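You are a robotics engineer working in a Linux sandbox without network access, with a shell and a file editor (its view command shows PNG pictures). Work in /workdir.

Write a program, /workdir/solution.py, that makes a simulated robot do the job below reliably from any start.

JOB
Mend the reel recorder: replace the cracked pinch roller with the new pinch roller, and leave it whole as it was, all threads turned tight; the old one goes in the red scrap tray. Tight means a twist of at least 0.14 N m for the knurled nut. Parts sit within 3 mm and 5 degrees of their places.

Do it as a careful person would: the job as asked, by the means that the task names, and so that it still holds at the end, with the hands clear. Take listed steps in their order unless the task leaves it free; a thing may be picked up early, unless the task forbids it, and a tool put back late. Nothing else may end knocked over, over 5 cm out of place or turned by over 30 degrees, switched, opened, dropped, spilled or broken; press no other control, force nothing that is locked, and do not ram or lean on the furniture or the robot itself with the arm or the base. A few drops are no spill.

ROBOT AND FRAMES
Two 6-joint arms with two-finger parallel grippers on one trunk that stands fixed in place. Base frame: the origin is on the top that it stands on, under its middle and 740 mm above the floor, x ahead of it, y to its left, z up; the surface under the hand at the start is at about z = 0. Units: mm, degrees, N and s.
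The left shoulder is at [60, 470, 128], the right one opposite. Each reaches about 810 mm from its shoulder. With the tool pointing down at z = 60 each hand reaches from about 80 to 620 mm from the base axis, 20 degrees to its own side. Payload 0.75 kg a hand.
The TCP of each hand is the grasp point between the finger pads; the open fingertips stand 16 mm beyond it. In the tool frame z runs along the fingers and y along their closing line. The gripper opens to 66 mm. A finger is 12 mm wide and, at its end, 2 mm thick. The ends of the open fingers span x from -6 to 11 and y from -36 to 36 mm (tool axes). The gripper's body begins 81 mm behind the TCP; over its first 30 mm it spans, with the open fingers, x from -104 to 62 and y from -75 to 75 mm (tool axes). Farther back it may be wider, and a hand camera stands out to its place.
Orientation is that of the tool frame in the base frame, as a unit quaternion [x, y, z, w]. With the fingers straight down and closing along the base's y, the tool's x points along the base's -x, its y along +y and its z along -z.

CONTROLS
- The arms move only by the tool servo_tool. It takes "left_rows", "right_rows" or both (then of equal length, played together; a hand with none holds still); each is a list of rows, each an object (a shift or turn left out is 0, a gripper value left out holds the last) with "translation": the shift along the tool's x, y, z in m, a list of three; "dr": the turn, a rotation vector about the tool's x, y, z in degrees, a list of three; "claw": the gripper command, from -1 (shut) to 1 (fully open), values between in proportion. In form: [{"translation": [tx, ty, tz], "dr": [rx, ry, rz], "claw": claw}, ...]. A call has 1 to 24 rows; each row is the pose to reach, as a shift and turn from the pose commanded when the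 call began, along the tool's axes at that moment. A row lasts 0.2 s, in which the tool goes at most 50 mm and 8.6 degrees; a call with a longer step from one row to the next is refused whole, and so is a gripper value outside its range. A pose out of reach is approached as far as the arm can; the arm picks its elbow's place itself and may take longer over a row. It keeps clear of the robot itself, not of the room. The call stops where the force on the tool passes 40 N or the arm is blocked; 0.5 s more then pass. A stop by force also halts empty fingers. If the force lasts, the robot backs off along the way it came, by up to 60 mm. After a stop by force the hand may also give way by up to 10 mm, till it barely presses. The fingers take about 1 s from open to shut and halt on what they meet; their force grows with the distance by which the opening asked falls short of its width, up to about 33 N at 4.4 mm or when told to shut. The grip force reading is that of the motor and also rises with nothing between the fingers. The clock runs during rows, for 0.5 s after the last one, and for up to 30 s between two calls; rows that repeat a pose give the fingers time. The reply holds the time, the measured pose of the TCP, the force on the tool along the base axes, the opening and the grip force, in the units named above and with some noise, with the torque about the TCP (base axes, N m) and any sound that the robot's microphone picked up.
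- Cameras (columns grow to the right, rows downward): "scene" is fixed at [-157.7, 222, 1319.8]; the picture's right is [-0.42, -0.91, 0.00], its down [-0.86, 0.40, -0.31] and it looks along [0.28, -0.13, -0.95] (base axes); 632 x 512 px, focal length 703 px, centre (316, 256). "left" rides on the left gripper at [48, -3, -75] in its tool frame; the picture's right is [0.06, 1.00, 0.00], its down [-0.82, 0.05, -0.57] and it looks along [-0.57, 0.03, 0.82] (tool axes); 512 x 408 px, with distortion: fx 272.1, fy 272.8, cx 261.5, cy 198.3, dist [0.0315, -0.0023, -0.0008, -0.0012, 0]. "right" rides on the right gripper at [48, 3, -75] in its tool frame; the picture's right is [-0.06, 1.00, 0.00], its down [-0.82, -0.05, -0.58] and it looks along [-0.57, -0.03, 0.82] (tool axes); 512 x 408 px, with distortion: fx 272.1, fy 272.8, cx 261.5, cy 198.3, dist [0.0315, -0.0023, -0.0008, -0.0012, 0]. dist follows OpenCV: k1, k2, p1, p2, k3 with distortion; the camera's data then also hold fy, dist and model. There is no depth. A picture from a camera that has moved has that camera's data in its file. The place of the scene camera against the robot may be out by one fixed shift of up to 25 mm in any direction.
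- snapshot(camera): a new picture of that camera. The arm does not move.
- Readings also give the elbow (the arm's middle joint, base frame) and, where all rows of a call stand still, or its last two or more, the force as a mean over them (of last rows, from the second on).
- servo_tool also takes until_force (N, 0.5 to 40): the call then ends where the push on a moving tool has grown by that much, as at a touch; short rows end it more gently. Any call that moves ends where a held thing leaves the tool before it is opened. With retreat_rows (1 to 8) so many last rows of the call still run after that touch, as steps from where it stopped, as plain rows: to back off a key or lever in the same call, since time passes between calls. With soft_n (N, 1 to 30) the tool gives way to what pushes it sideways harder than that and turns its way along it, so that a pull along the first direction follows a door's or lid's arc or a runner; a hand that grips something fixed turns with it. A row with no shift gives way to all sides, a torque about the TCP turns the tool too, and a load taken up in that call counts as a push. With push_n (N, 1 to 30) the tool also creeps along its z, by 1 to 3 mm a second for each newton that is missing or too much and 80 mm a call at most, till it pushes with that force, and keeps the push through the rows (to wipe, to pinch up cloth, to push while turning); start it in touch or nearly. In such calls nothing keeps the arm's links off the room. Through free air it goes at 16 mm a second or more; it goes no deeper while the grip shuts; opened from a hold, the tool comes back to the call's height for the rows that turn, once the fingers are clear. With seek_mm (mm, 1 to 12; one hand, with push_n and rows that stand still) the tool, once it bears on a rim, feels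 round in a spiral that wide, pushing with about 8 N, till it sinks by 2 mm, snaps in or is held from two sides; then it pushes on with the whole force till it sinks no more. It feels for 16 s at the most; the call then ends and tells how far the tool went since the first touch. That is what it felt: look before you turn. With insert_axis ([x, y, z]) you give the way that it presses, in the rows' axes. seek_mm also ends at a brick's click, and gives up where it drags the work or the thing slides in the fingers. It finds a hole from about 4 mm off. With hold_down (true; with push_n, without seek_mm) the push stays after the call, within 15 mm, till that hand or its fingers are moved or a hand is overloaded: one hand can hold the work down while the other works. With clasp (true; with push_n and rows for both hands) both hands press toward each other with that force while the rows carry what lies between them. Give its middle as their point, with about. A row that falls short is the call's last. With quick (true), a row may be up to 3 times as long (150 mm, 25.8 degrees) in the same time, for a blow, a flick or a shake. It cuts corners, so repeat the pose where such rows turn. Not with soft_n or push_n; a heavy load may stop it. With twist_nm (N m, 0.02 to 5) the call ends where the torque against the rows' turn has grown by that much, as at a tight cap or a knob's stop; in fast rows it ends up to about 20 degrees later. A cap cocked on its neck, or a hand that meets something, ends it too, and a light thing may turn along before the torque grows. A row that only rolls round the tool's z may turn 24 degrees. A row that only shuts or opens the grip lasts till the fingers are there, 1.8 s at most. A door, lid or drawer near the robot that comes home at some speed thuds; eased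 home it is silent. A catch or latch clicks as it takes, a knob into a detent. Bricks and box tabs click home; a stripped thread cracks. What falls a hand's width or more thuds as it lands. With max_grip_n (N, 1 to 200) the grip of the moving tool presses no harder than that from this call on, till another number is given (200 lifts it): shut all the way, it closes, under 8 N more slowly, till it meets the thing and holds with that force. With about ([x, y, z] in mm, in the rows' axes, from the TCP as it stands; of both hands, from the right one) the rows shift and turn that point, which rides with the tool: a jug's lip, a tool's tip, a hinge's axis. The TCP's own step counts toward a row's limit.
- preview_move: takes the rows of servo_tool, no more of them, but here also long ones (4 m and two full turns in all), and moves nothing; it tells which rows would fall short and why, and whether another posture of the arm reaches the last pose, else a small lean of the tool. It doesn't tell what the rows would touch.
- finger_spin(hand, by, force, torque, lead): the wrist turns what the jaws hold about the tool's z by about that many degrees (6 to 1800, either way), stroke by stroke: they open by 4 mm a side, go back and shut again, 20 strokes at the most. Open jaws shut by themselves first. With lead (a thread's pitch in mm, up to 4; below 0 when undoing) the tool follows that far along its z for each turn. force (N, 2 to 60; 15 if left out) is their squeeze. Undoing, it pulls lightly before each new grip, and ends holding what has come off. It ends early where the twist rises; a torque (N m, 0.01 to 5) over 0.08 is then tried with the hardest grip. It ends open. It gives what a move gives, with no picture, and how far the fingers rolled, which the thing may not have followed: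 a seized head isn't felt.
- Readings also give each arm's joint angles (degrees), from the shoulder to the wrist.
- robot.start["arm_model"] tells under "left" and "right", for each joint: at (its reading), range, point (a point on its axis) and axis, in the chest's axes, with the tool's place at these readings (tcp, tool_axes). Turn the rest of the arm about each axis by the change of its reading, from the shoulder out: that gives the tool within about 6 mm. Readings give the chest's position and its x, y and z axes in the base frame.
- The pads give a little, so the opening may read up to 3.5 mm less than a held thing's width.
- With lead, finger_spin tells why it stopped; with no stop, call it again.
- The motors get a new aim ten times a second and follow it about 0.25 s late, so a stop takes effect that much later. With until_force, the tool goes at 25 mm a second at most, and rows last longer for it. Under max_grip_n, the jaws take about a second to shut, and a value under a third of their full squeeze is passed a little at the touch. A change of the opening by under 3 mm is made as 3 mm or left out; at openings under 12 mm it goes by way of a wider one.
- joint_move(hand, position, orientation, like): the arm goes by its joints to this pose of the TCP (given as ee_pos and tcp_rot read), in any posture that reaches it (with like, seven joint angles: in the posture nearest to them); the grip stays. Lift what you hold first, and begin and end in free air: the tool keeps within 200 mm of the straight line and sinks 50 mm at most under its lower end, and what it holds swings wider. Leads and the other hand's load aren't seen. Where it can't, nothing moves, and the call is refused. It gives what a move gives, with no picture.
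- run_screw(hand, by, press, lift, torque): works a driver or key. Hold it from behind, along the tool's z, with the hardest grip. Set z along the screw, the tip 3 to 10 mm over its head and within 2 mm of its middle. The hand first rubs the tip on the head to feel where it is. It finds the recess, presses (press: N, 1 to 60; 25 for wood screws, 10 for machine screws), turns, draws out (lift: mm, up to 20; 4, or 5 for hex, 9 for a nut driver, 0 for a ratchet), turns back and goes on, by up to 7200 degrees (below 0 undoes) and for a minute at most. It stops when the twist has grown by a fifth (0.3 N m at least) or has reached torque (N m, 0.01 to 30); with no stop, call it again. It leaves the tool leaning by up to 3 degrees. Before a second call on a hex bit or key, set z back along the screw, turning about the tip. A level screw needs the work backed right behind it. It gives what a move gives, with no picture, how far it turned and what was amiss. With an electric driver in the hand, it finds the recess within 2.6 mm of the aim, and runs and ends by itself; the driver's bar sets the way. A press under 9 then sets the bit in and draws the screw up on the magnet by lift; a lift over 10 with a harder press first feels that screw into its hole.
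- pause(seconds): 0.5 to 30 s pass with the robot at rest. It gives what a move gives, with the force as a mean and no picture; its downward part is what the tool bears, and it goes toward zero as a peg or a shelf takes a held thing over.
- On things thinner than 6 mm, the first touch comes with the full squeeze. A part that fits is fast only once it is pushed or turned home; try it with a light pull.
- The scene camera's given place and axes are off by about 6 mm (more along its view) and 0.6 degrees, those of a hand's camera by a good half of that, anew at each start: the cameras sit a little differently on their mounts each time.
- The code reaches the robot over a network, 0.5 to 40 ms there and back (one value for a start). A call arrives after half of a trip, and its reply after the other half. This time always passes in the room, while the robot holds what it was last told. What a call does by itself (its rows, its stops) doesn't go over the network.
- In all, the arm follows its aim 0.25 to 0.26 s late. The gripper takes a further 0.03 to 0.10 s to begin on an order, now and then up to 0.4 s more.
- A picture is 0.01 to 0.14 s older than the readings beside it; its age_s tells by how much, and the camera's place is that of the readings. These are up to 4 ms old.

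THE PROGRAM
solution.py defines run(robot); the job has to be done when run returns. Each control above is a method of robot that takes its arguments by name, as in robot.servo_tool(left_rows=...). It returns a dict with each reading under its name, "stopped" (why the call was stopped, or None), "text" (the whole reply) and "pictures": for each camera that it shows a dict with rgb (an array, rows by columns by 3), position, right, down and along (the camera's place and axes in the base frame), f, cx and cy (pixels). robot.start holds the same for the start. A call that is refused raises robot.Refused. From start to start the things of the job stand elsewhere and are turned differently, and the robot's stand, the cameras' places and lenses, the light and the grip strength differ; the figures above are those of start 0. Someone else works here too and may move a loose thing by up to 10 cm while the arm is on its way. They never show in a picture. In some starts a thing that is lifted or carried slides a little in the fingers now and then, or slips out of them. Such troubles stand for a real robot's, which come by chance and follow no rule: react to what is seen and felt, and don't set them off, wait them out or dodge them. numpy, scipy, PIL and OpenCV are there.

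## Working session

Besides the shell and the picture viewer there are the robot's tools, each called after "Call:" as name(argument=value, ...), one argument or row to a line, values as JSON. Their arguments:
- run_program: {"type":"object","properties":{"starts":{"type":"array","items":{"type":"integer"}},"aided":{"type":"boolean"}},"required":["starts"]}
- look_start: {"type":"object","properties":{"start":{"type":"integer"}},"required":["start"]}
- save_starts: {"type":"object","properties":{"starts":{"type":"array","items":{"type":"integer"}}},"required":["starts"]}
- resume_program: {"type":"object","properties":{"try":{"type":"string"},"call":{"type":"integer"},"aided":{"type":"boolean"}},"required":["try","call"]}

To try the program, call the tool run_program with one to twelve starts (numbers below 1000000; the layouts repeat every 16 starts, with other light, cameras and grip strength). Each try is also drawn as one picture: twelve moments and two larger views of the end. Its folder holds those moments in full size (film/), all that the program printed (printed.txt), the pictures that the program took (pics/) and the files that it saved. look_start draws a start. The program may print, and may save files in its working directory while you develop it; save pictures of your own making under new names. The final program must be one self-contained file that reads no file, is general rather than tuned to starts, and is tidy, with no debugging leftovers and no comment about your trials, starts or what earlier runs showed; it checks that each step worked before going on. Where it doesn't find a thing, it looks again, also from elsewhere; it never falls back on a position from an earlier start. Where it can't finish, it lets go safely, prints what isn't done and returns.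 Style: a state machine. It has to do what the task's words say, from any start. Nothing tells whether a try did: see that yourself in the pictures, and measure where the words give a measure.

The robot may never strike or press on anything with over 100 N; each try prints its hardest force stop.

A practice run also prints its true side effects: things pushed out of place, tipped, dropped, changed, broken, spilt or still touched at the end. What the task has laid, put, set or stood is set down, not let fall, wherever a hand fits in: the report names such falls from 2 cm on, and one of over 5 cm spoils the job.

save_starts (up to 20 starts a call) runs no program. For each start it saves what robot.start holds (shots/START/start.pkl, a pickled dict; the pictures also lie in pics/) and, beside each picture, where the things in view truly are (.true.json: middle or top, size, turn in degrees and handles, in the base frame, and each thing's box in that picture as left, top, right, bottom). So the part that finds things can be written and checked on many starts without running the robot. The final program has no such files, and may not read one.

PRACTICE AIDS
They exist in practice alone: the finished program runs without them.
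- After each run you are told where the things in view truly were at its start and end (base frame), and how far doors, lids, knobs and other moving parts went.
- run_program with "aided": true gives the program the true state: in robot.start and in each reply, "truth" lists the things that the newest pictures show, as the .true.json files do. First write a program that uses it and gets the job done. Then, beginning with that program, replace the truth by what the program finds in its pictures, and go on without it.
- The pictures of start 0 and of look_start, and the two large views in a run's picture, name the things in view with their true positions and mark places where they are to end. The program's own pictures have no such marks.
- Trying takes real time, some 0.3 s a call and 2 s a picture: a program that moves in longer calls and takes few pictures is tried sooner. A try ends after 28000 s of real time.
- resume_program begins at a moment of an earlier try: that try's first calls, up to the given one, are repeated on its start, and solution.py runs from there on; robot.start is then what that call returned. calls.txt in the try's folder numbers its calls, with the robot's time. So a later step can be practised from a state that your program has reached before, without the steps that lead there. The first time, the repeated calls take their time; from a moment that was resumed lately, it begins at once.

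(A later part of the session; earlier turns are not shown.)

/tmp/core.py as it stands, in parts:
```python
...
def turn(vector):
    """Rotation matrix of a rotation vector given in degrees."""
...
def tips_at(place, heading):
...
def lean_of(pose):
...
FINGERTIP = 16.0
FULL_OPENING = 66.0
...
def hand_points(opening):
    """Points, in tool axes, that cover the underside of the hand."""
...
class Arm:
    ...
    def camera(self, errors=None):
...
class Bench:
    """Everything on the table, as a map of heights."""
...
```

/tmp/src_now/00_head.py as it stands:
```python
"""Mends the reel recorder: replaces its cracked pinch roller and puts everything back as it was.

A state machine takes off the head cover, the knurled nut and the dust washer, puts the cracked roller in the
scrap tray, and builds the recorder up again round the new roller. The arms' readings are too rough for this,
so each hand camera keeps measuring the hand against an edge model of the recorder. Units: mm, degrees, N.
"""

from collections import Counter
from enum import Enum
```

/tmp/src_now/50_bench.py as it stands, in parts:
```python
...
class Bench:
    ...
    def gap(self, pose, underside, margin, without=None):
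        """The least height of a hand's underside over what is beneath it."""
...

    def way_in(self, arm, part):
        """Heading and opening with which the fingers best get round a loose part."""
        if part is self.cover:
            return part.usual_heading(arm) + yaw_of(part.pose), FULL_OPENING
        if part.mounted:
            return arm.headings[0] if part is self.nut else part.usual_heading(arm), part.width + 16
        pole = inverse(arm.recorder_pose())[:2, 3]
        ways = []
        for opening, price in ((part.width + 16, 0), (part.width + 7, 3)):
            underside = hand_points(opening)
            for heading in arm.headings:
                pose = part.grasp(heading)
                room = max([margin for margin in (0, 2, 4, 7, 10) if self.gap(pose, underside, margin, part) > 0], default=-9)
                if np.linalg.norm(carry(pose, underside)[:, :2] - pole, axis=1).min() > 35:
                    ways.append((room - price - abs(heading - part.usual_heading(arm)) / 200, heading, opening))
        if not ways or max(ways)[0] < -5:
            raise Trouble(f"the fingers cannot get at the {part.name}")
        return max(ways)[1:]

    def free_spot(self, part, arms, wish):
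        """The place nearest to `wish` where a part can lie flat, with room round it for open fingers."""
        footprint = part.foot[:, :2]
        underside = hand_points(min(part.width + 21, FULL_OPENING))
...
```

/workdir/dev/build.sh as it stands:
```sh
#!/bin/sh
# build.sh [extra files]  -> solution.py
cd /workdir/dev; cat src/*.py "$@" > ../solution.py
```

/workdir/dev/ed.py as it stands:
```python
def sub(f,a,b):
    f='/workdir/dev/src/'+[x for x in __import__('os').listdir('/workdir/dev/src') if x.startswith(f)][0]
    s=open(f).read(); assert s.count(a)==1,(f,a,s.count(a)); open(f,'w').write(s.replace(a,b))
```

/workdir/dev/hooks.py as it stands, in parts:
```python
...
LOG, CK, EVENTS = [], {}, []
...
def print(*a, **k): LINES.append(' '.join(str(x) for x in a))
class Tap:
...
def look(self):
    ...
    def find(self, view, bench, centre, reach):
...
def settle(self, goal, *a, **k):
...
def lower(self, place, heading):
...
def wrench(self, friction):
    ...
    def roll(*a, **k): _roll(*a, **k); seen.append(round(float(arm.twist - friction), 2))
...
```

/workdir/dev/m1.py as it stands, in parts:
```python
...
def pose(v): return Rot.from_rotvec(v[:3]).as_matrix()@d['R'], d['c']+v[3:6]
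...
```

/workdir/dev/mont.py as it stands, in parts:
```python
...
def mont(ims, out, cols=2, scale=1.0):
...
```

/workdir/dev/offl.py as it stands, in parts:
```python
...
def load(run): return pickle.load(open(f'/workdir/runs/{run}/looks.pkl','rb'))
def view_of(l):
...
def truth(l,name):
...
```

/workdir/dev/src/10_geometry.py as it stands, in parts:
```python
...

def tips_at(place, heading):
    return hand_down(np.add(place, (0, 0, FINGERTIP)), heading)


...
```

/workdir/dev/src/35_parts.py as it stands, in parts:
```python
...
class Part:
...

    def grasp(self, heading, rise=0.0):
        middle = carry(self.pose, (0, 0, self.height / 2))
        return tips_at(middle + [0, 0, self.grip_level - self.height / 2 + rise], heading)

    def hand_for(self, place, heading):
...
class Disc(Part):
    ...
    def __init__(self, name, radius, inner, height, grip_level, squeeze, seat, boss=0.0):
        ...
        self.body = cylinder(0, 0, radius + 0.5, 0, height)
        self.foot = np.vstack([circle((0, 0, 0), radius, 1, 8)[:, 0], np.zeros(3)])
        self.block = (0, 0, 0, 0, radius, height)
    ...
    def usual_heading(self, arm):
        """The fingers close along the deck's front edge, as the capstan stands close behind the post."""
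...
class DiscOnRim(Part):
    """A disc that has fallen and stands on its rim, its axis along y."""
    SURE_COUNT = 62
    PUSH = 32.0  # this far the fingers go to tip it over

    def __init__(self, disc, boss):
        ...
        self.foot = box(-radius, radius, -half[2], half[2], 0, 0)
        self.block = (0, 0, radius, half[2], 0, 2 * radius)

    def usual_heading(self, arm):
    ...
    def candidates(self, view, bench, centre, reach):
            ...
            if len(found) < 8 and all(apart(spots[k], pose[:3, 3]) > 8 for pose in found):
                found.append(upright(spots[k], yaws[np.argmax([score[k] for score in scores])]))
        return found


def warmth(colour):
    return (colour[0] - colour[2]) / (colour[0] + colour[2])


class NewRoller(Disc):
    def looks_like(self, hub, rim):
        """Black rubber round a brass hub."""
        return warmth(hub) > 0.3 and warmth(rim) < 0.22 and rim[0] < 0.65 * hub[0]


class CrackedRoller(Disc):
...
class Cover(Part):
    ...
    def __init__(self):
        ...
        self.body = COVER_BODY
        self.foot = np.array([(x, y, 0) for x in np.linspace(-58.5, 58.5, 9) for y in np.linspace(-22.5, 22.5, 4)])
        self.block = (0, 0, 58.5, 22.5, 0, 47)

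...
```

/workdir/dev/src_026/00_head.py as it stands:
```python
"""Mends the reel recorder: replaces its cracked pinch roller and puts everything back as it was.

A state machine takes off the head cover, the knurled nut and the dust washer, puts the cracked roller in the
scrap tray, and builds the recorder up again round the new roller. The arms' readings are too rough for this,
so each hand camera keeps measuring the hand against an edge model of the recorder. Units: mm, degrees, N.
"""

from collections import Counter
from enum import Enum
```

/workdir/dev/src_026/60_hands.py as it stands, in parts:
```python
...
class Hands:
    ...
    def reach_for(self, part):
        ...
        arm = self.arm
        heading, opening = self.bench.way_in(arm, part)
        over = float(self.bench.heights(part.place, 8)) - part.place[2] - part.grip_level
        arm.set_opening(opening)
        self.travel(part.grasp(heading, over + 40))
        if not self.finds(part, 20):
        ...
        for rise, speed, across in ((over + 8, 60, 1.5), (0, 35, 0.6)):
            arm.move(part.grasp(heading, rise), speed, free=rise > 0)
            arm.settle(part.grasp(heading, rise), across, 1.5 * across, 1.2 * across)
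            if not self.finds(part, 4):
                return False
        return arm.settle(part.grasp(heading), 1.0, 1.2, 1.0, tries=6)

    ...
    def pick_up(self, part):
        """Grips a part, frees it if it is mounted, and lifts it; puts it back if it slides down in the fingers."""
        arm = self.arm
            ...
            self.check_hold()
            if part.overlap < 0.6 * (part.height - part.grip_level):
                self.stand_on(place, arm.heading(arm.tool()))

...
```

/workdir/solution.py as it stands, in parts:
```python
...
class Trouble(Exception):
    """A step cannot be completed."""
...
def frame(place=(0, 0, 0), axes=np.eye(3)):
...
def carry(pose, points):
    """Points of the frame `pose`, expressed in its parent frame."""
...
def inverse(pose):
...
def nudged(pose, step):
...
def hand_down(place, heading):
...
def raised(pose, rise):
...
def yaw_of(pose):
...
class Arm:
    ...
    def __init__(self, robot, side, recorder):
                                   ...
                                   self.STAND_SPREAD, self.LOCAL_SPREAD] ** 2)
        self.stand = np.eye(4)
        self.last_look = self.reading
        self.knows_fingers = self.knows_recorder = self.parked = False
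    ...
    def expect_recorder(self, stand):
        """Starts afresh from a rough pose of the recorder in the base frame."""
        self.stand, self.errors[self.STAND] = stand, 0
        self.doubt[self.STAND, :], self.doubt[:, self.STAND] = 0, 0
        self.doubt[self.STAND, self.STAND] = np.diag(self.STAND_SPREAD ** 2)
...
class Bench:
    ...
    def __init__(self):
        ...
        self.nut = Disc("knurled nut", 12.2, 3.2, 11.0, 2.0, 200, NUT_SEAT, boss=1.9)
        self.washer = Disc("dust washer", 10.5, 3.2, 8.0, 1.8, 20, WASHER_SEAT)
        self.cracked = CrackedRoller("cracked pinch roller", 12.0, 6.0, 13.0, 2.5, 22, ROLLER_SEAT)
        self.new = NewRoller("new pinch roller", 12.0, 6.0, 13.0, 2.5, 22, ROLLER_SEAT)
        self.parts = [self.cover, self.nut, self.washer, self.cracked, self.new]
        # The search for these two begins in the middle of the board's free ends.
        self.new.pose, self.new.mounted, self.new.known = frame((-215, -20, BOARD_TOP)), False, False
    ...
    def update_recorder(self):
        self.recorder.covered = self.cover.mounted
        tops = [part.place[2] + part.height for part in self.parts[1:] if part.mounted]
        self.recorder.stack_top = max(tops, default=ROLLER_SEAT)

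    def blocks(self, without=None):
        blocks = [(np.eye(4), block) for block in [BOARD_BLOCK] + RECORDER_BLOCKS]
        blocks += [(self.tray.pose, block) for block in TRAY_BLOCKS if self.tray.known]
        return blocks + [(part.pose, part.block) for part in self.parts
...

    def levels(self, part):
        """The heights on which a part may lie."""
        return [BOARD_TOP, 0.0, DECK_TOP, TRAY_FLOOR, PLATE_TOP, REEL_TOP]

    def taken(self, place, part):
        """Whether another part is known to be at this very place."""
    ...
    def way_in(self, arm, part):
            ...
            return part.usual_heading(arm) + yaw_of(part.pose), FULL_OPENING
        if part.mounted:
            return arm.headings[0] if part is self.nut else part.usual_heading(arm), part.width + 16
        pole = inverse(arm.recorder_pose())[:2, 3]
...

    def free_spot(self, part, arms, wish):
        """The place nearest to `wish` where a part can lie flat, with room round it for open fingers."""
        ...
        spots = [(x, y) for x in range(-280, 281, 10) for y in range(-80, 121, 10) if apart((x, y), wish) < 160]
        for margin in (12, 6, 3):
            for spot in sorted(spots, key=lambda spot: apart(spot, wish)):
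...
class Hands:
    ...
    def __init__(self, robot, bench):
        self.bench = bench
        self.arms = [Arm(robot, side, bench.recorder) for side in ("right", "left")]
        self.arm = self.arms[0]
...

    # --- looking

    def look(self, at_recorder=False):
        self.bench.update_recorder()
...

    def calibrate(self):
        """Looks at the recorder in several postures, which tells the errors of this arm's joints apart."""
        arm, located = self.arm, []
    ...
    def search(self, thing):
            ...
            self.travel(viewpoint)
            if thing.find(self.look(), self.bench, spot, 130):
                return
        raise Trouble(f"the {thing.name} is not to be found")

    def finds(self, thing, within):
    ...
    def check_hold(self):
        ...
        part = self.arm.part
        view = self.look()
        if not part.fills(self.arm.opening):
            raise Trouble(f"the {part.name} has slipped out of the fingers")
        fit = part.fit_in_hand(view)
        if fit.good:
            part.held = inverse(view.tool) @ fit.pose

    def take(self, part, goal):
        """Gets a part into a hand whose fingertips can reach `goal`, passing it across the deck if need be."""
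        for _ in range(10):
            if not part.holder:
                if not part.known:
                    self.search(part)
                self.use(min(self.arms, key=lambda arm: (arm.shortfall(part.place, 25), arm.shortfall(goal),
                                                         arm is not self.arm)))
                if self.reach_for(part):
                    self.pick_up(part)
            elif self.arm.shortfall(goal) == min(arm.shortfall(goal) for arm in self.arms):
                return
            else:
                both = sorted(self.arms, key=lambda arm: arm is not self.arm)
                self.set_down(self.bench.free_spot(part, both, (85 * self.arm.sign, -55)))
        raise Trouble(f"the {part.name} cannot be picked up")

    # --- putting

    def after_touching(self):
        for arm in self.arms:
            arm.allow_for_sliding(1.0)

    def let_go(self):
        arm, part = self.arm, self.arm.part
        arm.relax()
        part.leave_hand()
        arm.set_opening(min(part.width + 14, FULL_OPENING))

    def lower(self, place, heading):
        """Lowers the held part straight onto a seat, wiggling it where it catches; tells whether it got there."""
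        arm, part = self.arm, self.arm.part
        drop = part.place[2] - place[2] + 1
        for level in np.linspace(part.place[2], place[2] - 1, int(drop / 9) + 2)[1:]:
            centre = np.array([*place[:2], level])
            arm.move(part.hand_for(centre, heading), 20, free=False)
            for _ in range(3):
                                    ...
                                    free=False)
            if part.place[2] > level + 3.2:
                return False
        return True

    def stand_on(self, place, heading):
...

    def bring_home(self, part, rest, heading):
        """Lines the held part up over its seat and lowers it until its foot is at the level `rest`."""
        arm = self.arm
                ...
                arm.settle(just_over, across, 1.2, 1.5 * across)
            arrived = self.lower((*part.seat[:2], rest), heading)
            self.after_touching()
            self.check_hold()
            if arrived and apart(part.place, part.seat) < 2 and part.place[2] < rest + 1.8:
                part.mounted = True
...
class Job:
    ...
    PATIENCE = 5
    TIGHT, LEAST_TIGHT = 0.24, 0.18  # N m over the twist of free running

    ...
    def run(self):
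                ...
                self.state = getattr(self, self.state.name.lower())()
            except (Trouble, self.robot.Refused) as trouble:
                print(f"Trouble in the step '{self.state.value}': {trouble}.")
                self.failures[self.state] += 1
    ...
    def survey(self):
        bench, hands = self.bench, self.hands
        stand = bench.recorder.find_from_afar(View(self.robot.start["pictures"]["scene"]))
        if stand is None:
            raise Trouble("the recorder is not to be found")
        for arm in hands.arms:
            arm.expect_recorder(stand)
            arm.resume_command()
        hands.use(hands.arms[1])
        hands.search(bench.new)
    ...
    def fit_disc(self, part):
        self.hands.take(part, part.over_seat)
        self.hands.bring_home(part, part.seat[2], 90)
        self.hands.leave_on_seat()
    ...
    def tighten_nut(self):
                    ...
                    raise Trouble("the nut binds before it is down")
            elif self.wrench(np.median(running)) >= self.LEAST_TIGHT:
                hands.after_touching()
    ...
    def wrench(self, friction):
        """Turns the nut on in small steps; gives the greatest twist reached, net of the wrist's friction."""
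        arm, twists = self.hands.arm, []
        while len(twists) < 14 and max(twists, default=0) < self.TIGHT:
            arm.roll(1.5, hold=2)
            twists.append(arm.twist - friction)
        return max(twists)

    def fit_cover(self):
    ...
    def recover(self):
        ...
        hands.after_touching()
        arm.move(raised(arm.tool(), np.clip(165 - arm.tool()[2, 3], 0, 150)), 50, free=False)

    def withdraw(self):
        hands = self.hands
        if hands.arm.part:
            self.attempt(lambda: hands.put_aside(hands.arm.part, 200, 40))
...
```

View /workdir/v/a.png

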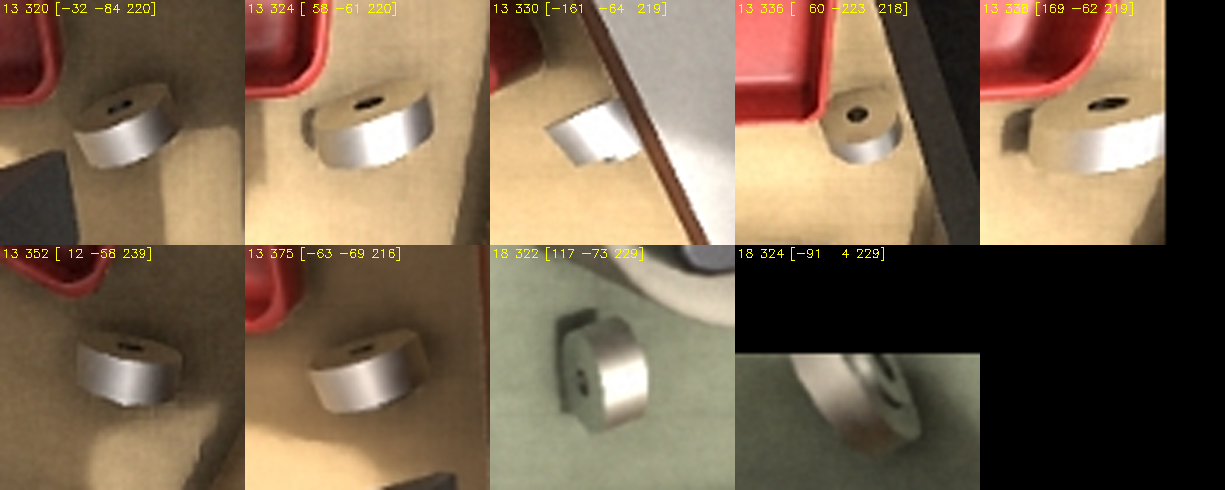

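```bash
cd /workdir/dev; cat > /tmp/e3.py <<'EOF'
import sys; sys.path.insert(0,'/workdir/dev')
from ed import sub
sub('35', '''                found.append(upright(spots[k], yaws[np.argmax([score[k] for score in scores])]))
        return found
''', '''                found.append(upright(spots[k], yaws[np.argmax([score[k] for score in scores])]))
        return found

    def toward_foot(self, view):
        """The way along its axis to the side where the boss of its foot stands out, as seen edge on."""
        def bulge(side):
            y = side * (self.width - self.boss) / 2 + side * 0.6 * self.boss
            boss, before, behind = (
                view.colours(view.pixels(carry(self.pose, [(x, y, self.height / 2) for x in across]))).mean(0)
                for across in (range(-4, 5), (-10, -9), (9, 10)))
            return min(np.linalg.norm(boss - before), np.linalg.norm(boss - behind))

        return max((-1, 1), key=bulge) * self.pose[:3, 1]
''')
# ---- arm
sub('40', "        self.stand = np.eye(4)\n", "        self.stand = upright((0, 0, 0), -90)\n")
sub('40', """        self.stand, self.errors[self.STAND] = stand, 0
""", """        self.stand, self.errors[self.STAND], self.knows_recorder = stand, 0, False
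""")
# ---- bench
sub('50', '"dust washer", 10.5, 3.2, 8.0, 1.8, 20,', '"dust washer", 10.5, 3.2, 8.0, 3.0, 22,')
sub('50', """        self.parts = [self.cover, self.nut, self.washer, self.cracked, self.new]
""", """        self.discs = [self.nut, self.washer, self.cracked, self.new]
        self.parts = [self.cover] + self.discs + [disc.on_rim for disc in self.discs]
        self.board = np.eye(4)
""")
sub('50', """for part in self.parts[1:] if part.mounted]
        self.recorder.stack_top = max(tops, default=ROLLER_SEAT)

    def blocks(self, without=None):
        blocks = [(np.eye(4), block) for block in [BOARD_BLOCK] + RECORDER_BLOCKS]
""", """for part in self.discs if part.mounted]
        self.recorder.stack_top = max(tops, default=ROLLER_SEAT)

    def follow_recorder(self, shift):
        \"\"\"Keeps all that lies round the recorder where it is when the recorder, and so the frame, has shifted.\"\"\"
        self.board = inverse(shift) @ self.board
        for thing in [self.tray] + [part for part in self.parts if not part.mounted]:
            thing.pose = inverse(shift) @ thing.pose

    def blocks(self, without=None):
        blocks = [(self.board, BOARD_BLOCK)] + [(np.eye(4), block) for block in RECORDER_BLOCKS]
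""")
sub('50', '''    def levels(self, part):
        """The heights on which a part may lie."""
        return [BOARD_TOP, 0.0, DECK_TOP, TRAY_FLOOR, PLATE_TOP, REEL_TOP]

''', '')
sub('50', """        if part.mounted:
            return arm.headings[0]""", """        if isinstance(part, DiscOnRim):
            return arm.headings.mean() + wrapped(yaw_of(part.pose) - arm.headings.mean(), 180), part.width + 14
        if part.mounted:
            return arm.headings[0]""")
sub('50', "def free_spot(self, part, arms, wish):", "def free_spot(self, part, arms, wish, margins=(12, 6, 3)):")
sub('50', "for margin in (12, 6, 3):", "for margin in margins:")
# ---- hands
sub('60', """        self.bench = bench
        self.arms""", """        self.robot, self.bench = robot, bench
        self.arms""")
sub('60', '''    def calibrate(self):
''', '''    def far_views(self):
        """Pictures that may show the whole recorder, each with the doubt in its camera's axes."""
        def picture(camera):
            return View(self.robot.snapshot(camera=camera)["pictures"][camera])

        yield picture("scene"), 0.5
        for arm in self.arms:
            if not arm.parked:
                self.arm = arm
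                self.park()
        yield picture("scene"), 0.5
        for arm in self.arms:
            self.arm, arm.parked = arm, False
            self.travel(inverse(arm.recorder_pose()) @ hand_down((270, -60 * arm.sign, 300), 0))
            yield picture(arm.side), 4.0
            self.park()

    def locate_recorder(self):
        """Finds the recorder from afar, at the start or after it has been moved."""
        for view, lean in self.far_views():
            stand = self.bench.recorder.find_from_afar(view, lean)
            if stand is not None:
                break
        else:
            raise Trouble("the recorder is not to be found")
        shift = inverse(self.arm.recorder_pose()) @ stand
        if self.bench.tray.known and apart(shift[:3, 3], (0, 0)) > 25:
            self.bench.follow_recorder(upright((*shift[:2, 3], 0), yaw_of(shift)))
        for arm in self.arms:
            arm.expect_recorder(stand)

    def calibrate(self):
''')
sub('60', '''            if thing.find(self.look(), self.bench, spot, 130):
                return
        raise Trouble(f"the {thing.name} is not to be found")
''', '''            view = self.look()
            if thing.find(view, self.bench, spot, 130):
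                return
            if thing.on_rim and thing.on_rim.find(view, self.bench, spot, 130) and self.lay_flat(thing.on_rim):
                return
        raise Trouble(f"the {thing.name} is not to be found")
''')
sub('60', '''        for _ in range(10):
            if not part.holder:
                if not part.known:
                    self.search(part)
                self.use(min(self.arms, key=lambda arm: (arm.shortfall(part.place, 25), arm.shortfall(goal),
                                                         arm is not self.arm)))
                if self.reach_for(part):
                    self.pick_up(part)
            elif self.arm.shortfall(goal) == min(arm.shortfall(goal) for arm in self.arms):
                return
            else:
                both = sorted(self.arms, key=lambda arm: arm is not self.arm)
                self.set_down(self.bench.free_spot(part, both, (85 * self.arm.sign, -55)))
        raise Trouble(f"the {part.name} cannot be picked up")
''', '''        for _ in range(10):
            if not part.holder:
                if not part.known:
                    self.search(part)
                self.use_best_arm(part.place, goal)
                if self.reach_for(part):
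                    self.pick_up(part)
                continue
            self.use(part.holder)
            if self.arm.shortfall(goal) == min(arm.shortfall(goal) for arm in self.arms):
                return
            both = sorted(self.arms, key=lambda arm: arm is not self.arm)
            self.set_down(self.bench.free_spot(part, both, (85 * self.arm.sign, -55)))
        raise Trouble(f"the {part.name} cannot be picked up")

    def lay_flat(self, standing):
        """Tips a disc that stands on its rim over onto its foot, at a free place; tells whether it then lies."""
        self.use_best_arm(standing.place, standing.place)
        arm, disc = self.arm, standing.disc
        place = self.bench.free_spot(standing, [arm], standing.place, (standing.PUSH, 20))
        if apart(place, standing.place) > 10 and self.reach_for(standing):
            self.pick_up(standing)
            if arm.part:
                self.set_down(place)
        if standing.known and self.reach_for(standing):
            way = standing.toward_foot(self.look())
            arm.set_opening(standing.width + 28)
            start = standing.grasp(arm.heading(arm.tool()), 0.7 * standing.height - standing.grip_level)
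            arm.move(start, 30, free=False)
            arm.move(nudged(start, np.r_[(standing.PUSH - 4) * way, 0, 0, 0]), 15, free=False)
            arm.move(raised(arm.tool(), 50), 50, free=False)
        standing.known, disc.pose = False, frame(standing.place)
        return self.finds(disc, np.inf)
''')
sub('60', '''    # --- looking

''', '''    def use_best_arm(self, start, goal):
        self.use(min(self.arms, key=lambda arm: (arm.shortfall(start, 25), arm.shortfall(goal), arm is not self.arm)))

    # --- looking

''')
sub('60', '''wiggling it where it catches; tells whether it got there."""''', '''wiggling it where it catches."""''')
sub('60', "int(drop / 9) + 2", "int(drop / 6.5) + 2")
sub('60', """            if part.place[2] > level + 3.2:
                return False
        return True
""", """            if part.place[2] > level + 3.2:
                return
""")
sub('60', '''    def bring_home(self, part, rest, heading):
        """Lines the held part up over its seat and lowers it until its foot is at the level `rest`."""''',
'''    def bring_home(self, part, rest, heading, slack=1.8):
        """Lines the held part up over its seat and lowers it until its foot is within `slack` of the level `rest`."""''')
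sub('60', "            arrived = self.lower(", "            self.lower(")
sub('60', "if arrived and apart(part.place, part.seat) < 2 and part.place[2] < rest + 1.8:", "if apart(part.place, part.seat) < 2 and part.place[2] < rest + slack:")
# ---- job
sub('70', "    TIGHT, LEAST_TIGHT = 0.24, 0.18  # N m over the twist of free running", "    TIGHT = 0.18  # N m over the twist of free running")
sub('70', """            except (Trouble, self.robot.Refused) as trouble:
                print(f"Trouble in""", """            except Exception as trouble:
                print(f"Trouble in""")
sub('70', """        except (Trouble, self.robot.Refused) as trouble:
            print(f"Further""", """        except Exception as trouble:
            print(f"Further""")
sub('70', """        stand = bench.recorder.find_from_afar(View(self.robot.start["pictures"]["scene"]))
        if stand is None:
            raise Trouble("the recorder is not to be found")
        for arm in hands.arms:
            arm.expect_recorder(stand)
            arm.resume_command()
""", """        for arm in hands.arms:
            arm.resume_command()
        hands.locate_recorder()
""")
sub('70', "self.hands.bring_home(part, part.seat[2], 90)", "self.hands.bring_home(part, part.seat[2], 90, slack=9)")
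sub('70', "elif self.wrench(np.median(running)) >= self.LEAST_TIGHT:", "elif self.wrench(np.median(running)):")
sub('70', '''        """Turns the nut on in small steps; gives the greatest twist reached, net of the wrist's friction."""
        arm, twists = self.hands.arm, []
        while len(twists) < 14 and max(twists, default=0) < self.TIGHT:
            arm.roll(1.5, hold=2)
            twists.append(arm.twist - friction)
        return max(twists)
''', '''        """Turns the nut on in small steps; tells whether the twist, net of the wrist's friction, has shown it tight."""
        arm, twists = self.hands.arm, []
        for _ in range(24):
            arm.roll(1.2, hold=2)
            twists.append(arm.twist - friction)
            if sum(twist >= self.TIGHT for twist in twists) >= 4 or twists[-1] >= 1.5 * self.TIGHT:
                return True
        return False
''')
sub('70', '''        arm.move(raised(arm.tool(), np.clip(165 - arm.tool()[2, 3], 0, 150)), 50, free=False)
''', '''        arm.move(raised(arm.tool(), np.clip(165 - arm.tool()[2, 3], 0, 150)), 50, free=False)
        if not arm.knows_recorder and self.state is not State.SURVEY:
            hands.locate_recorder()
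            hands.use(arm)
''')
EOF
python3 /tmp/e3.py; ./build.sh hooks.py; python3 -c "
import ast;ast.parse(open('/workdir/solution.py').read())"; python3 -m pyflakes ../solution.py 2>&1 | head; grep -n "^#" ../runs/025_start13/log.txt; sed -n 95,125p ../runs/025_start13/log.txt
```

```text
python3.13: No module named pyflakes
1:#0 t=0 survey
4:#25 t=48.3 remove_cover
14:#48 t=75.9 remove_nut
39:#160 t=223.7 remove_washer
49:#185 t=250.4 scrap_roller
60:#210 t=276.9 fit_roller
71:#252 t=326.6 fit_washer
84:#296 t=380.2 start_nut
92:#318 t=404.9 start_nut
114:#371 t=485.1 start_nut
136:#428 t=576.5 start_nut
158:#485 t=666.4 start_nut
  #324 find knurled NO [129.9  -0.7  93.4] n=33 s=0.33 fits=5 err [-30.   -7.3  74.9] tilt 90 cpu 0.3
  #326 find knurled NO [129.9  -0.7  93.4] n=28 s=0.28 fits=5 err [-30.   -7.3  74.9] tilt 90 cpu 0.3
  #328 find knurled NO [129.9  -0.7  93.4] n=39 s=0.41 fits=5 err [-30.   -7.3  74.9] tilt 90 cpu 0.3
  #330 find knurled NO [129.9  -0.7  93.4] n=20 s=0.20 fits=4 err [-30.   -7.3  74.9] tilt 90 cpu 0.3
  #332 find knurled NO [129.9  -0.7  93.4] n=15 s=0.15 fits=3 err [-30.   -7.3  74.9] tilt 90 cpu 0.3
  #334 find knurled NO [129.9  -0.7  93.4] n=26 s=0.26 fits=4 err [-30.   -7.3  74.9] tilt 90 cpu 0.3
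  #336 find knurled NO [129.9  -0.7  93.4] n=30 s=0.30 fits=5 err [-30.   -7.3  74.9] tilt 90 cpu 0.3
  #338 find knurled NO [129.9  -0.7  93.4] n=32 s=0.33 fits=4 err [-30.   -7.3  74.9] tilt 90 cpu 0.3
  #340 find knurled NO [129.9  -0.7  93.4] n=22 s=0.23 fits=4 err [-30.   -7.3  74.9] tilt 90 cpu 0.3
  #342 find knurled NO [129.9  -0.7  93.4] n=28 s=0.28 fits=5 err [-30.   -7.3  74.9] tilt 90 cpu 0.3
  #348 find knurled NO [129.9  -0.7  93.4] n=20 s=0.22 fits=4  cpu 0.3
  #354 find knurled NO [129.9  -0.7  93.4] n=27 s=0.32 fits=3 err [-30.   -7.3  74.9] tilt 90 cpu 0.2
  #360 find knurled NO [129.9  -0.7  93.4] n=51 s=0.50 fits=10 err [-30.   -7.3  74.9] tilt 90 cpu 0.3
  #362 find knurled NO [129.9  -0.7  93.4] n=18 s=0.18 fits=3 err [-30.   -7.3  74.9] tilt 90 cpu 0.3
  #364 find knurled NO [129.9  -0.7  93.4] n=40 s=0.39 fits=4 err [-30.   -7.3  74.9] tilt 90 cpu 0.3
  #366 find knurled NO [129.9  -0.7  93.4] n=20 s=0.20 fits=4 err [-30.   -7.3  74.9] tilt 90 cpu 0.4
  #368 find knurled NO [129.9  -0.7  93.4] n=44 s=0.46 fits=7 err [-30.   -7.3  74.9] tilt 90 cpu 0.3
  #370 find knurled NO [129.9  -0.7  93.4] n=23 s=0.24 fits=8 err [-30.   -7.3  74.9] tilt 90 cpu 0.4
Trouble in the step 'put the knurled nut back': the knurled nut is not to be found.
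#371 t=485.1 start_nut
  #373 find knurled NO [129.9  -0.7  93.4] n=28 s=0.29 fits=4 err [-30.   -7.3  74.9] tilt 90 cpu 0.3
  #375 find knurled NO [129.9  -0.7  93.4] n=34 s=0.42 fits=4 err [-30.   -7.3  74.9] tilt 90 cpu 0.3
  #381 find knurled NO [129.9  -0.7  93.4] n=33 s=0.33 fits=6 err [-30.   -7.3  74.9] tilt 90 cpu 0.4
  #383 find knurled NO [129.9  -0.7  93.4] n=28 s=0.28 fits=6 err [-30.   -7.3  74.9] tilt 90 cpu 0.4
  #385 find knurled NO [129.9  -0.7  93.4] n=39 s=0.41 fits=4 err [-30.   -7.3  74.9] tilt 90 cpu 0.4
  #387 find knurled NO [129.9  -0.7  93.4] n=23 s=0.26 fits=3 err [-30.   -7.3  74.9] tilt 90 cpu 0.3
  #389 find knurled NO [129.9  -0.7  93.4] n=23 s=0.23 fits=3 err [-30.   -7.3  74.9] tilt 90 cpu 0.4
  #391 find knurled NO [129.9  -0.7  93.4] n=31 s=0.31 fits=4 err [-30.   -7.3  74.9] tilt 90 cpu 0.3
  #393 find knurled NO [129.9  -0.7  93.4] n=32 s=0.35 fits=4 err [-30.   -7.3  74.9] tilt 90 cpu 0.3
  #395 find knurled NO [129.9  -0.7  93.4] n=26 s=0.27 fits=5 err [-30.   -7.3  74.9] tilt 90 cpu 0.4
  #397 find knurled NO [129.9  -0.7  93.4] n=17 s=0.18 fits=3 err [-30.   -7.3  74.9] tilt 90 cpu 0.3
```

```bash
cd /workdir/dev; cat > upg.py <<'EOF'
_restore = restore
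def restore(robot, run, n):
    job = _restore(robot, run, n); old = job.bench; new = Bench(); new.recorder = old.recorder; new.tray = old.tray
    new.board = getattr(old, 'board', new.board)
    for a, b in zip(old.parts[:5], new.parts):
        b.pose, b.mounted, b.known, b.holder, b.held = a.pose, a.mounted, a.known, a.holder, a.held
        if b.holder: b.holder.part = b
    job.bench = job.hands.bench = new; job.hands.robot = robot
    return job
EOF
cat > x3.py <<'EOF'
RESUME = ('025_start13', 318)
_tf = DiscOnRim.toward_foot
def tf(self, view):
    w = _tf(self, view); LOG[-1]['calls'].append(('foot', self.name, w, self.pose)); print('toward foot', view.n, w); return w
DiscOnRim.toward_foot = tf
EOF
./build.sh hooks.py upg.py x3.py
```

```text
(no output)
```

Call:
resume_program(
  try="025_start13",
  call=318,
  aided=true,
)

```text
start 13: the program ran to its end; ended at 481 s after 46 calls; force stops 0; side effects: none; picture: runs/028_start13/film.png
truly, at the start (base frame, mm): reel recorder middle [200.0, 33.0, 58.0], turned -92.0 degrees; new pinch roller middle [150.0, 225.0, 19.0], turned -92.0 degrees; head cover middle [157.0, 34.0, 90.0], turned -92.0 degrees; red scrap tray top [150.0, -186.0, 16.0], turned -92.0 degrees; recorder leaflet middle [582.0, -34.0, 133.0], turned -83.0 degrees; recorder project board middle [218.0, 32.0, 6.0], turned -92.0 degrees; red scrap tray middle [150.0, -186.0, 22.0], turned -92.0 degrees; orange t-shirt middle [470.0, 494.0, 39.0], its own corners (two of the hem, then the upper outer ends) [[465.0, 413.0, 6.0], [447.0, 489.0, 5.0], [568.0, 510.0, 5.0], [397.0, 433.0, 7.0]], the middle of its top edge [523.0, 586.0, 6.0], 17% lying open; wash tub middle [480.0, 485.0, 43.0], turned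 -90.0 degrees
truly, at the end (base frame, mm): reel recorder middle [200.0, 33.0, 58.0], turned -92.0 degrees; new pinch roller middle [153.0, 11.0, 81.0], turned -92.0 degrees; dust washer middle [153.0, 10.0, 91.0], turned -93.0 degrees; knurled nut middle [144.0, -108.0, 18.0], turned -25.0 degrees; head cover middle [292.0, -191.0, 36.0], turned -92.0 degrees; cracked pinch roller middle [149.0, -190.0, 23.0], turned -94.0 degrees; red scrap tray top [148.0, -190.0, 16.0], turned -94.0 degrees; orange t-shirt middle [470.0, 494.0, 39.0], its own corners (two of the hem, then the upper outer ends) [[465.0, 413.0, 6.0], [447.0, 489.0, 5.0], [568.0, 510.0, 5.0], [397.0, 433.0, 7.0]], the middle of its top edge [523.0, 586.0, 6.0], 17% lying open; red scrap tray middle [148.0, -190.0, 22.0], turned -94.0 degrees; wash tub middle [480.0, 485.0, 43.0], turned -90.0 degrees; recorder project board middle [218.0, 32.0, 6.0], turned -92.0 degrees
Trouble in the step 'put the knurled nut back': the fingers cannot get at the knurled nut.
Trouble in the step 'put the knurled nut back': the fingers cannot get at the knurled nut.
Trouble in the step 'put the knurled nut back': the fingers cannot get at the knurled nut.
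Trouble in the step 'put the knurled nut back': the fingers cannot get at the knurled nut.
Not done: put the knurled nut back; turn the knurled nut tight; snap the head cover home; check that the cracked roller lies in the tray.
```

```bash
cd /workdir/dev; cat ../runs/028_start13/log.txt | cut -c1-220 | head -60; ls ../runs | tail -3
```

```text
#318 t=0 start_nut
  #320 find knurled NO [129.9  -0.7  93.4] n=44 s=0.44 fits=4 err [-30.   -7.3  74.9] tilt 90 cpu 0.4
  #320 rim knurled ok [159.8   6.1  11.9] n=93 s=0.94 fits=9 err [-0.  -0.4  0.1] tilt 90 cpu 2.7
  #324 rim knurled ok [159.9   6.4  12. ] n=48 s=0.89 fits=9 err [-0.  -0.1  0.2] tilt 90 cpu 2.7
  #326 rim knurled ok [160.    6.3  11.9] n=45 s=0.83 fits=9 err [ 0.1 -0.3  0.1] tilt 90 cpu 2.9
  #332 rim knurled ok [159.5   6.1  11.8] n=45 s=0.87 fits=9 err [-0.3 -0.5  0. ] tilt 90 cpu 2.0
  #333 grip knurled open 10.6 force 33.2 held [-0.2 -0.  23.9]
  #335 hand knurled NO d=[-0.1  0.8 -0.3  0.2  0.3  0.1] n=26 s=0.96 fits=11 err [-0.3 -0.2  0.5] tilt 90 open 10.6
  #338 hand knurled NO d=[-0.8  0.7  0.8  0.3  0.7 -0.1] n=14 s=0.54 fits=11 err [-0.9  1.  -0.6] tilt 90 open 10.6
  #344 rim knurled ok [109.  -51.   65.4] n=38 s=0.70 fits=9 err [-0.9  0.2 -0.4] tilt 90 cpu 2.7
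  #348 rim knurled ok [108.9 -51.1  65.4] n=33 s=0.61 fits=9 err [-0.9  0.1 -0.4] tilt 90 cpu 2.6
  #350 rim knurled ok [108.9 -51.1  65.4] n=30 s=0.56 fits=9 err [-1.   0.1 -0.4] tilt 90 cpu 2.8
  #352 rim knurled ok [108.8 -51.   65.3] n=34 s=0.65 fits=9 err [-1.   0.2 -0.5] tilt 90 cpu 2.6
toward foot 353 [1. 0. 0.]
  #358 find knurled ok [142.5 -50.9  12. ] n=78 s=0.81 fits=3 err [-0.4  0.1 -0.5] tilt 180 cpu 0.3
Trouble in the step 'put the knurled nut back': the fingers cannot get at the knurled nut.
#359 t=472.9 start_nut
Trouble in the step 'put the knurled nut back': the fingers cannot get at the knurled nut.
#360 t=473.9 start_nut
Trouble in the step 'put the knurled nut back': the fingers cannot get at the knurled nut.
#361 t=474.9 start_nut
Trouble in the step 'put the knurled nut back': the fingers cannot get at the knurled nut.
Not done: put the knurled nut back; turn the knurled nut tight; snap the head cover home; check that the cracked roller lies in the tray.
END calls 364 t=481.0 looks 12 settle tries mean 0.6 cpu 25
026_start31
027_start28
028_start13
```

```bash
cd /workdir/dev; cat > crops.py <<'EOF'
"""crops.py RUN NAME HALF SCALE n... : crops round a true thing"""
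from offl import *
from mont import mont
run,name,half,scale=sys.argv[1],sys.argv[2],int(sys.argv[3]),float(sys.argv[4]); ims=[]
for l in load(run):
    if str(l['n']) not in sys.argv[5:]: continue
    t=truth(l,name); v=view_of(l)
    if t is None: continue
    x,y=v.pixels(t[0]).astype(int)+200
    im=cv2.copyMakeBorder(np.ascontiguousarray(l['pic']['rgb'][...,::-1]),200,200,200,200,0)
    c=cv2.resize(im[y-half:y+half,x-half:x+half],None,fx=scale,fy=scale,interpolation=cv2.INTER_CUBIC)
    cv2.putText(c,'%d %s'%(l['n'],(v.pose[:3,3]-t[0]).round().astype(int)),(2,12),0,.45,(0,255,255),1); ims.append(c)
mont(ims,'/workdir/v/a.png',4,1)
EOF
python3 crops.py 028_start13 'knurled nut' 55 2.8 324 326 332 344 348 350 353 358
```

```text
(no output)
```

View /workdir/v/a.png

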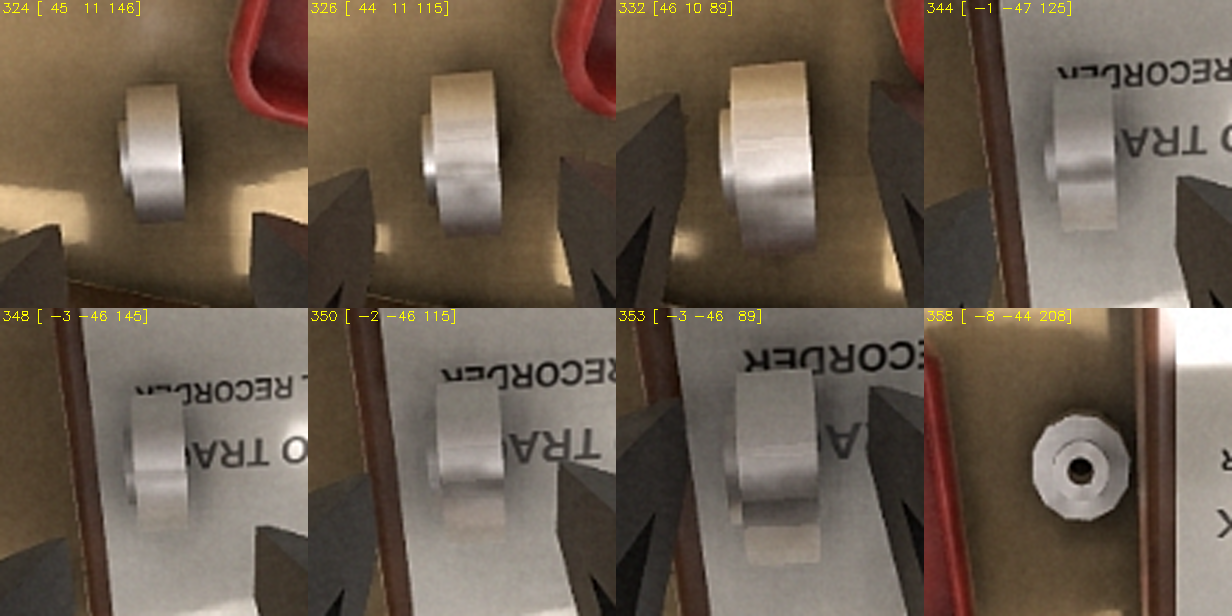

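```bash
cd /workdir/dev; cat > /tmp/e4.py <<'EOF'
import sys; sys.path.insert(0,'/workdir/dev')
from ed import sub
sub('10', "from enum import Enum\n", "from enum import Enum\nfrom itertools import product\n")
sub('10', '''def tips_at(place, heading):
    return hand_down(np.add(place, (0, 0, FINGERTIP)), heading)
''', '''def tips_at(place, heading, lean=0.0):
    """Tool pose with the fingertips at a place; a positive lean lifts the side of the hand camera."""
    return hand_down(place, heading) @ frame(axes=turn([0, lean, 0])) @ frame((0, 0, -FINGERTIP))
''')
sub('35', '''    def grasp(self, heading, rise=0.0):
        middle = carry(self.pose, (0, 0, self.height / 2))
        return tips_at(middle + [0, 0, self.grip_level - self.height / 2 + rise], heading)
''', '''    def grasp(self, heading, lean=0.0):
        middle = carry(self.pose, (0, 0, self.height / 2))
        return tips_at(middle + [0, 0, self.grip_level - self.height / 2 + 0.1 * abs(lean)], heading, lean)
''')
sub('35', "        self.foot = np.vstack([circle", "        self.foot = self.room = np.vstack([circle")
sub('35', """        self.foot = np.array([(x, y, 0) for x in np.linspace(-58.5, 58.5, 9) for y in np.linspace(-22.5, 22.5, 4)])
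""", """        self.foot = self.room = np.array(list(product(np.linspace(-58.5, 58.5, 9), np.linspace(-22.5, 22.5, 4), [0])))
""")
sub('35', """    PUSH = 32.0  # this far the fingers go to tip it over
""", "")
sub('35', """        self.block = (0, 0, radius, half[2], 0, 2 * radius)
""", """        self.room = np.concatenate([2.5 * disc.foot, disc.foot])
        self.block = (0, 0, radius, half[2], 0, 2 * radius)
""")
s=open('/workdir/dev/src/50_bench.py').read()
a=s.index('    def way_in('); b=s.index('    def free_spot(')
s=s[:a]+'''    def way_in(self, arm, part):
        """The tool pose and the opening with which the fingers best get round a part."""
        if part is self.cover:
            return part.usual_heading(arm) + yaw_of(part.pose), 0, FULL_OPENING
        if part.mounted:
            return arm.headings[0] if part is self.nut else part.usual_heading(arm), 0, part.width + 16
        headings, middle = arm.headings, arm.headings.mean()
        if isinstance(part, DiscOnRim):
            headings = [middle + wrapped(yaw_of(part.pose) - middle, 180)]
        pole = inverse(arm.recorder_pose())[:2, 3]
        ways = []
        for heading, lean, play in product(headings, (0, -15, 15), (16, 7)):
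            pose, underside = part.grasp(heading, lean), hand_points(part.width + play)
            room = max([-9] + [margin for margin in (0, 2, 4, 7, 10) if self.gap(pose, underside, margin, part) > 0])
            price = (16 - play) / 3 + abs(lean) / 2 + abs(heading - part.usual_heading(arm)) / 200
            if room >= 0 and np.linalg.norm(carry(pose, underside)[:, :2] - pole, axis=1).min() > 35:
                ways.append((room - price, heading, lean, part.width + play))
        if not ways:
            raise Trouble(f"the fingers cannot get at the {part.name}")
        return max(ways)[1:]

'''.replace('The tool pose and the opening','Heading, lean and opening')+s[b:]
open('/workdir/dev/src/50_bench.py','w').write(s)
sub('50', "def free_spot(self, part, arms, wish, margins=(12, 6, 3)):", "def free_spot(self, part, arms, wish):")
sub('50', "for margin in margins:", "for margin in (12, 6, 3):")
sub('50', "footprint = part.foot[:, :2]", "footprint = part.room[:, :2]")
sub('60', '''        heading, opening = self.bench.way_in(arm, part)
''', '''        heading, lean, opening = self.bench.way_in(arm, part)
''')
sub('60', "self.travel(part.grasp(heading, over + 40))", "self.travel(raised(part.grasp(heading, lean), over + 40))")
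sub('60', '''            arm.move(part.grasp(heading, rise), speed, free=rise > 0)
            arm.settle(part.grasp(heading, rise), across, 1.5 * across, 1.2 * across)
''', '''            goal = raised(part.grasp(heading, lean), rise)
            arm.move(goal, speed, free=rise > 0)
            arm.settle(goal, across, 1.5 * across, 1.2 * across)
''')
sub('60', "return arm.settle(part.grasp(heading), 1.0, 1.2, 1.0, tries=6)", "return arm.settle(part.grasp(heading, lean), 1.0, 1.2, 1.0, tries=6)")
sub('60', '''            if part.overlap < 0.6 * (part.height - part.grip_level):
''', '''            if lean_of(arm.tool()) > 8:
                self.set_down(self.bench.free_spot(part, [arm], place))
            elif part.overlap < 0.6 * (part.height - part.grip_level):
''')
sub('60', '''"""Grips a part, frees it if it is mounted, and lifts it; puts it back if it slides down in the fingers."""''',
 '''"""Grips a part, frees it if it is mounted, and lifts it; sets it down again if the hold is awkward."""''')
sub('60', '''[arm], standing.place, (standing.PUSH, 20))''', '''[arm], standing.place)''')
sub('60', '''            way = standing.toward_foot(self.look())
            arm.set_opening(standing.width + 28)
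            start = standing.grasp(arm.heading(arm.tool()), 0.7 * standing.height - standing.grip_level)
            arm.move(start, 30, free=False)
            arm.move(nudged(start, np.r_[(standing.PUSH - 4) * way, 0, 0, 0]), 15, free=False)
            arm.move(raised(arm.tool(), 50), 50, free=False)
''', '''            way, grasp = standing.toward_foot(self.look()), arm.tool()
            arm.move(raised(grasp, 28), 50)
            arm.set_opening(0)
            for shift, rise, speed in ((-18, 28, 50), (-18, 10, 30), (5, 10, 15), (5, 50, 50)):
                arm.move(nudged(raised(grasp, rise), np.r_[shift * way, 0, 0, 0]), speed, free=False)
            arm.set_opening(FULL_OPENING)
''')
EOF
python3 /tmp/e4.py; cat > /tmp/t.py <<'EOF'
import sys; sys.path.insert(0,'/workdir/dev')
from offl import *
p=tips_at((0,0,0),0,15); print(carry(p,(48,0,-75)), carry(tips_at((0,0,0),0),(48,0,-75)))
EOF
python3 /tmp/t.py; grep -n "^#" ../runs/028_start13/log.txt; sed -i "s/RESUME = .*/RESUME = ('028_start13', 359)/" x3.py;  ./build.sh hooks.py upg.py x3.py
```

```text
1:#318 t=0 start_nut
17:#359 t=472.9 start_nut
19:#360 t=473.9 start_nut
21:#361 t=474.9 start_nutTraceback (most recent call last):
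  File "/tmp/e4.py", line 3, in <module>
    sub('10', "from enum import Enum\n", "from enum import Enum\nfrom itertools import product\n")
    ~~~^^^^^^^^^^^^^^^^^^^^^^^^^^^^^^^^^^^^^^^^^^^^^^^^^^^^^^^^^^^^^^^^^^^^^^^^^^^^^^^^^^^^^^^^^^^
  File "/workdir/dev/ed.py", line 3, in sub
    s=open(f).read(); assert s.count(a)==1,(f,a,s.count(a)); open(f,'w').write(s.replace(a,b))
                             ^^^^^^^^^^^^^
AssertionError: ('/workdir/dev/src/10_geometry.py', 'from enum import Enum\n', 0)
Traceback (most recent call last):
  File "/tmp/t.py", line 3, in <module>
    p=tips_at((0,0,0),0,15); print(carry(p,(48,0,-75)), carry(tips_at((0,0,0),0),(48,0,-75)))
TypeError: tips_at() takes 2 positional arguments but 3 were given
```

```bash
cd /workdir/dev; cat src/00_head.py | tail -5; head -8 src/10_geometry.py; sed -i "s/^sub('10', \"from enum/sub('00', \"from enum/" /tmp/e4.py; python3 /tmp/e4.py && python3 /tmp/t.py
```

```text
"""

from collections import Counter
from enum import Enum

import cv2
import numpy as np
from scipy.ndimage import gaussian_filter, map_coordinates
from scipy.spatial.transform import Rotation


class Trouble(Exception):
    """A step cannot be completed."""
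[-22.81   0.   100.32] [-48.   0.  91.]
```

```bash
cd /workdir/dev; ./build.sh hooks.py upg.py x3.py; wc -l ../runs/028_start13/calls.txt; tail -3 ../runs/028_start13/calls.txt | cut -c1-150
```

```text
364 ../runs/028_start13/calls.txt
362 475.9 s servo_tool
363 477.9 s servo_tool
364 481.0 s servo_tool
```

Call:
resume_program(
  try="028_start13",
  call=359,
  aided=true,
)

```text
start 13: the program ran to its end; ended at 726 s after 195 calls; force stops 0; side effects: none; picture: runs/029_start13/film.png
truly, at the start (base frame, mm): reel recorder middle [200.0, 33.0, 58.0], turned -92.0 degrees; new pinch roller middle [150.0, 225.0, 19.0], turned -92.0 degrees; head cover middle [157.0, 34.0, 90.0], turned -92.0 degrees; red scrap tray top [150.0, -186.0, 16.0], turned -92.0 degrees; recorder leaflet middle [582.0, -34.0, 133.0], turned -83.0 degrees; recorder project board middle [218.0, 32.0, 6.0], turned -92.0 degrees; red scrap tray middle [150.0, -186.0, 22.0], turned -92.0 degrees; orange t-shirt middle [470.0, 494.0, 39.0], its own corners (two of the hem, then the upper outer ends) [[465.0, 413.0, 6.0], [447.0, 489.0, 5.0], [568.0, 510.0, 5.0], [397.0, 433.0, 7.0]], the middle of its top edge [523.0, 586.0, 6.0], 17% lying open; wash tub middle [480.0, 485.0, 43.0], turned -90.0 degrees
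truly, at the end (base frame, mm): reel recorder middle [200.0, 33.0, 58.0], turned -92.0 degrees; head cover middle [157.0, 35.0, 90.0], turned -92.0 degrees; cracked pinch roller middle [149.0, -189.0, 23.0], turned -94.0 degrees; red scrap tray top [148.0, -190.0, 16.0], turned -94.0 degrees; orange t-shirt middle [470.0, 494.0, 39.0], its own corners (two of the hem, then the upper outer ends) [[465.0, 413.0, 6.0], [447.0, 489.0, 5.0], [568.0, 510.0, 5.0], [397.0, 433.0, 7.0]], the middle of its top edge [523.0, 586.0, 6.0], 17% lying open; red scrap tray middle [148.0, -190.0, 22.0], turned -94.0 degrees; wash tub middle [480.0, 485.0, 43.0], turned -90.0 degrees; recorder project board middle [218.0, 32.0, 6.0], turned -92.0 degrees
```

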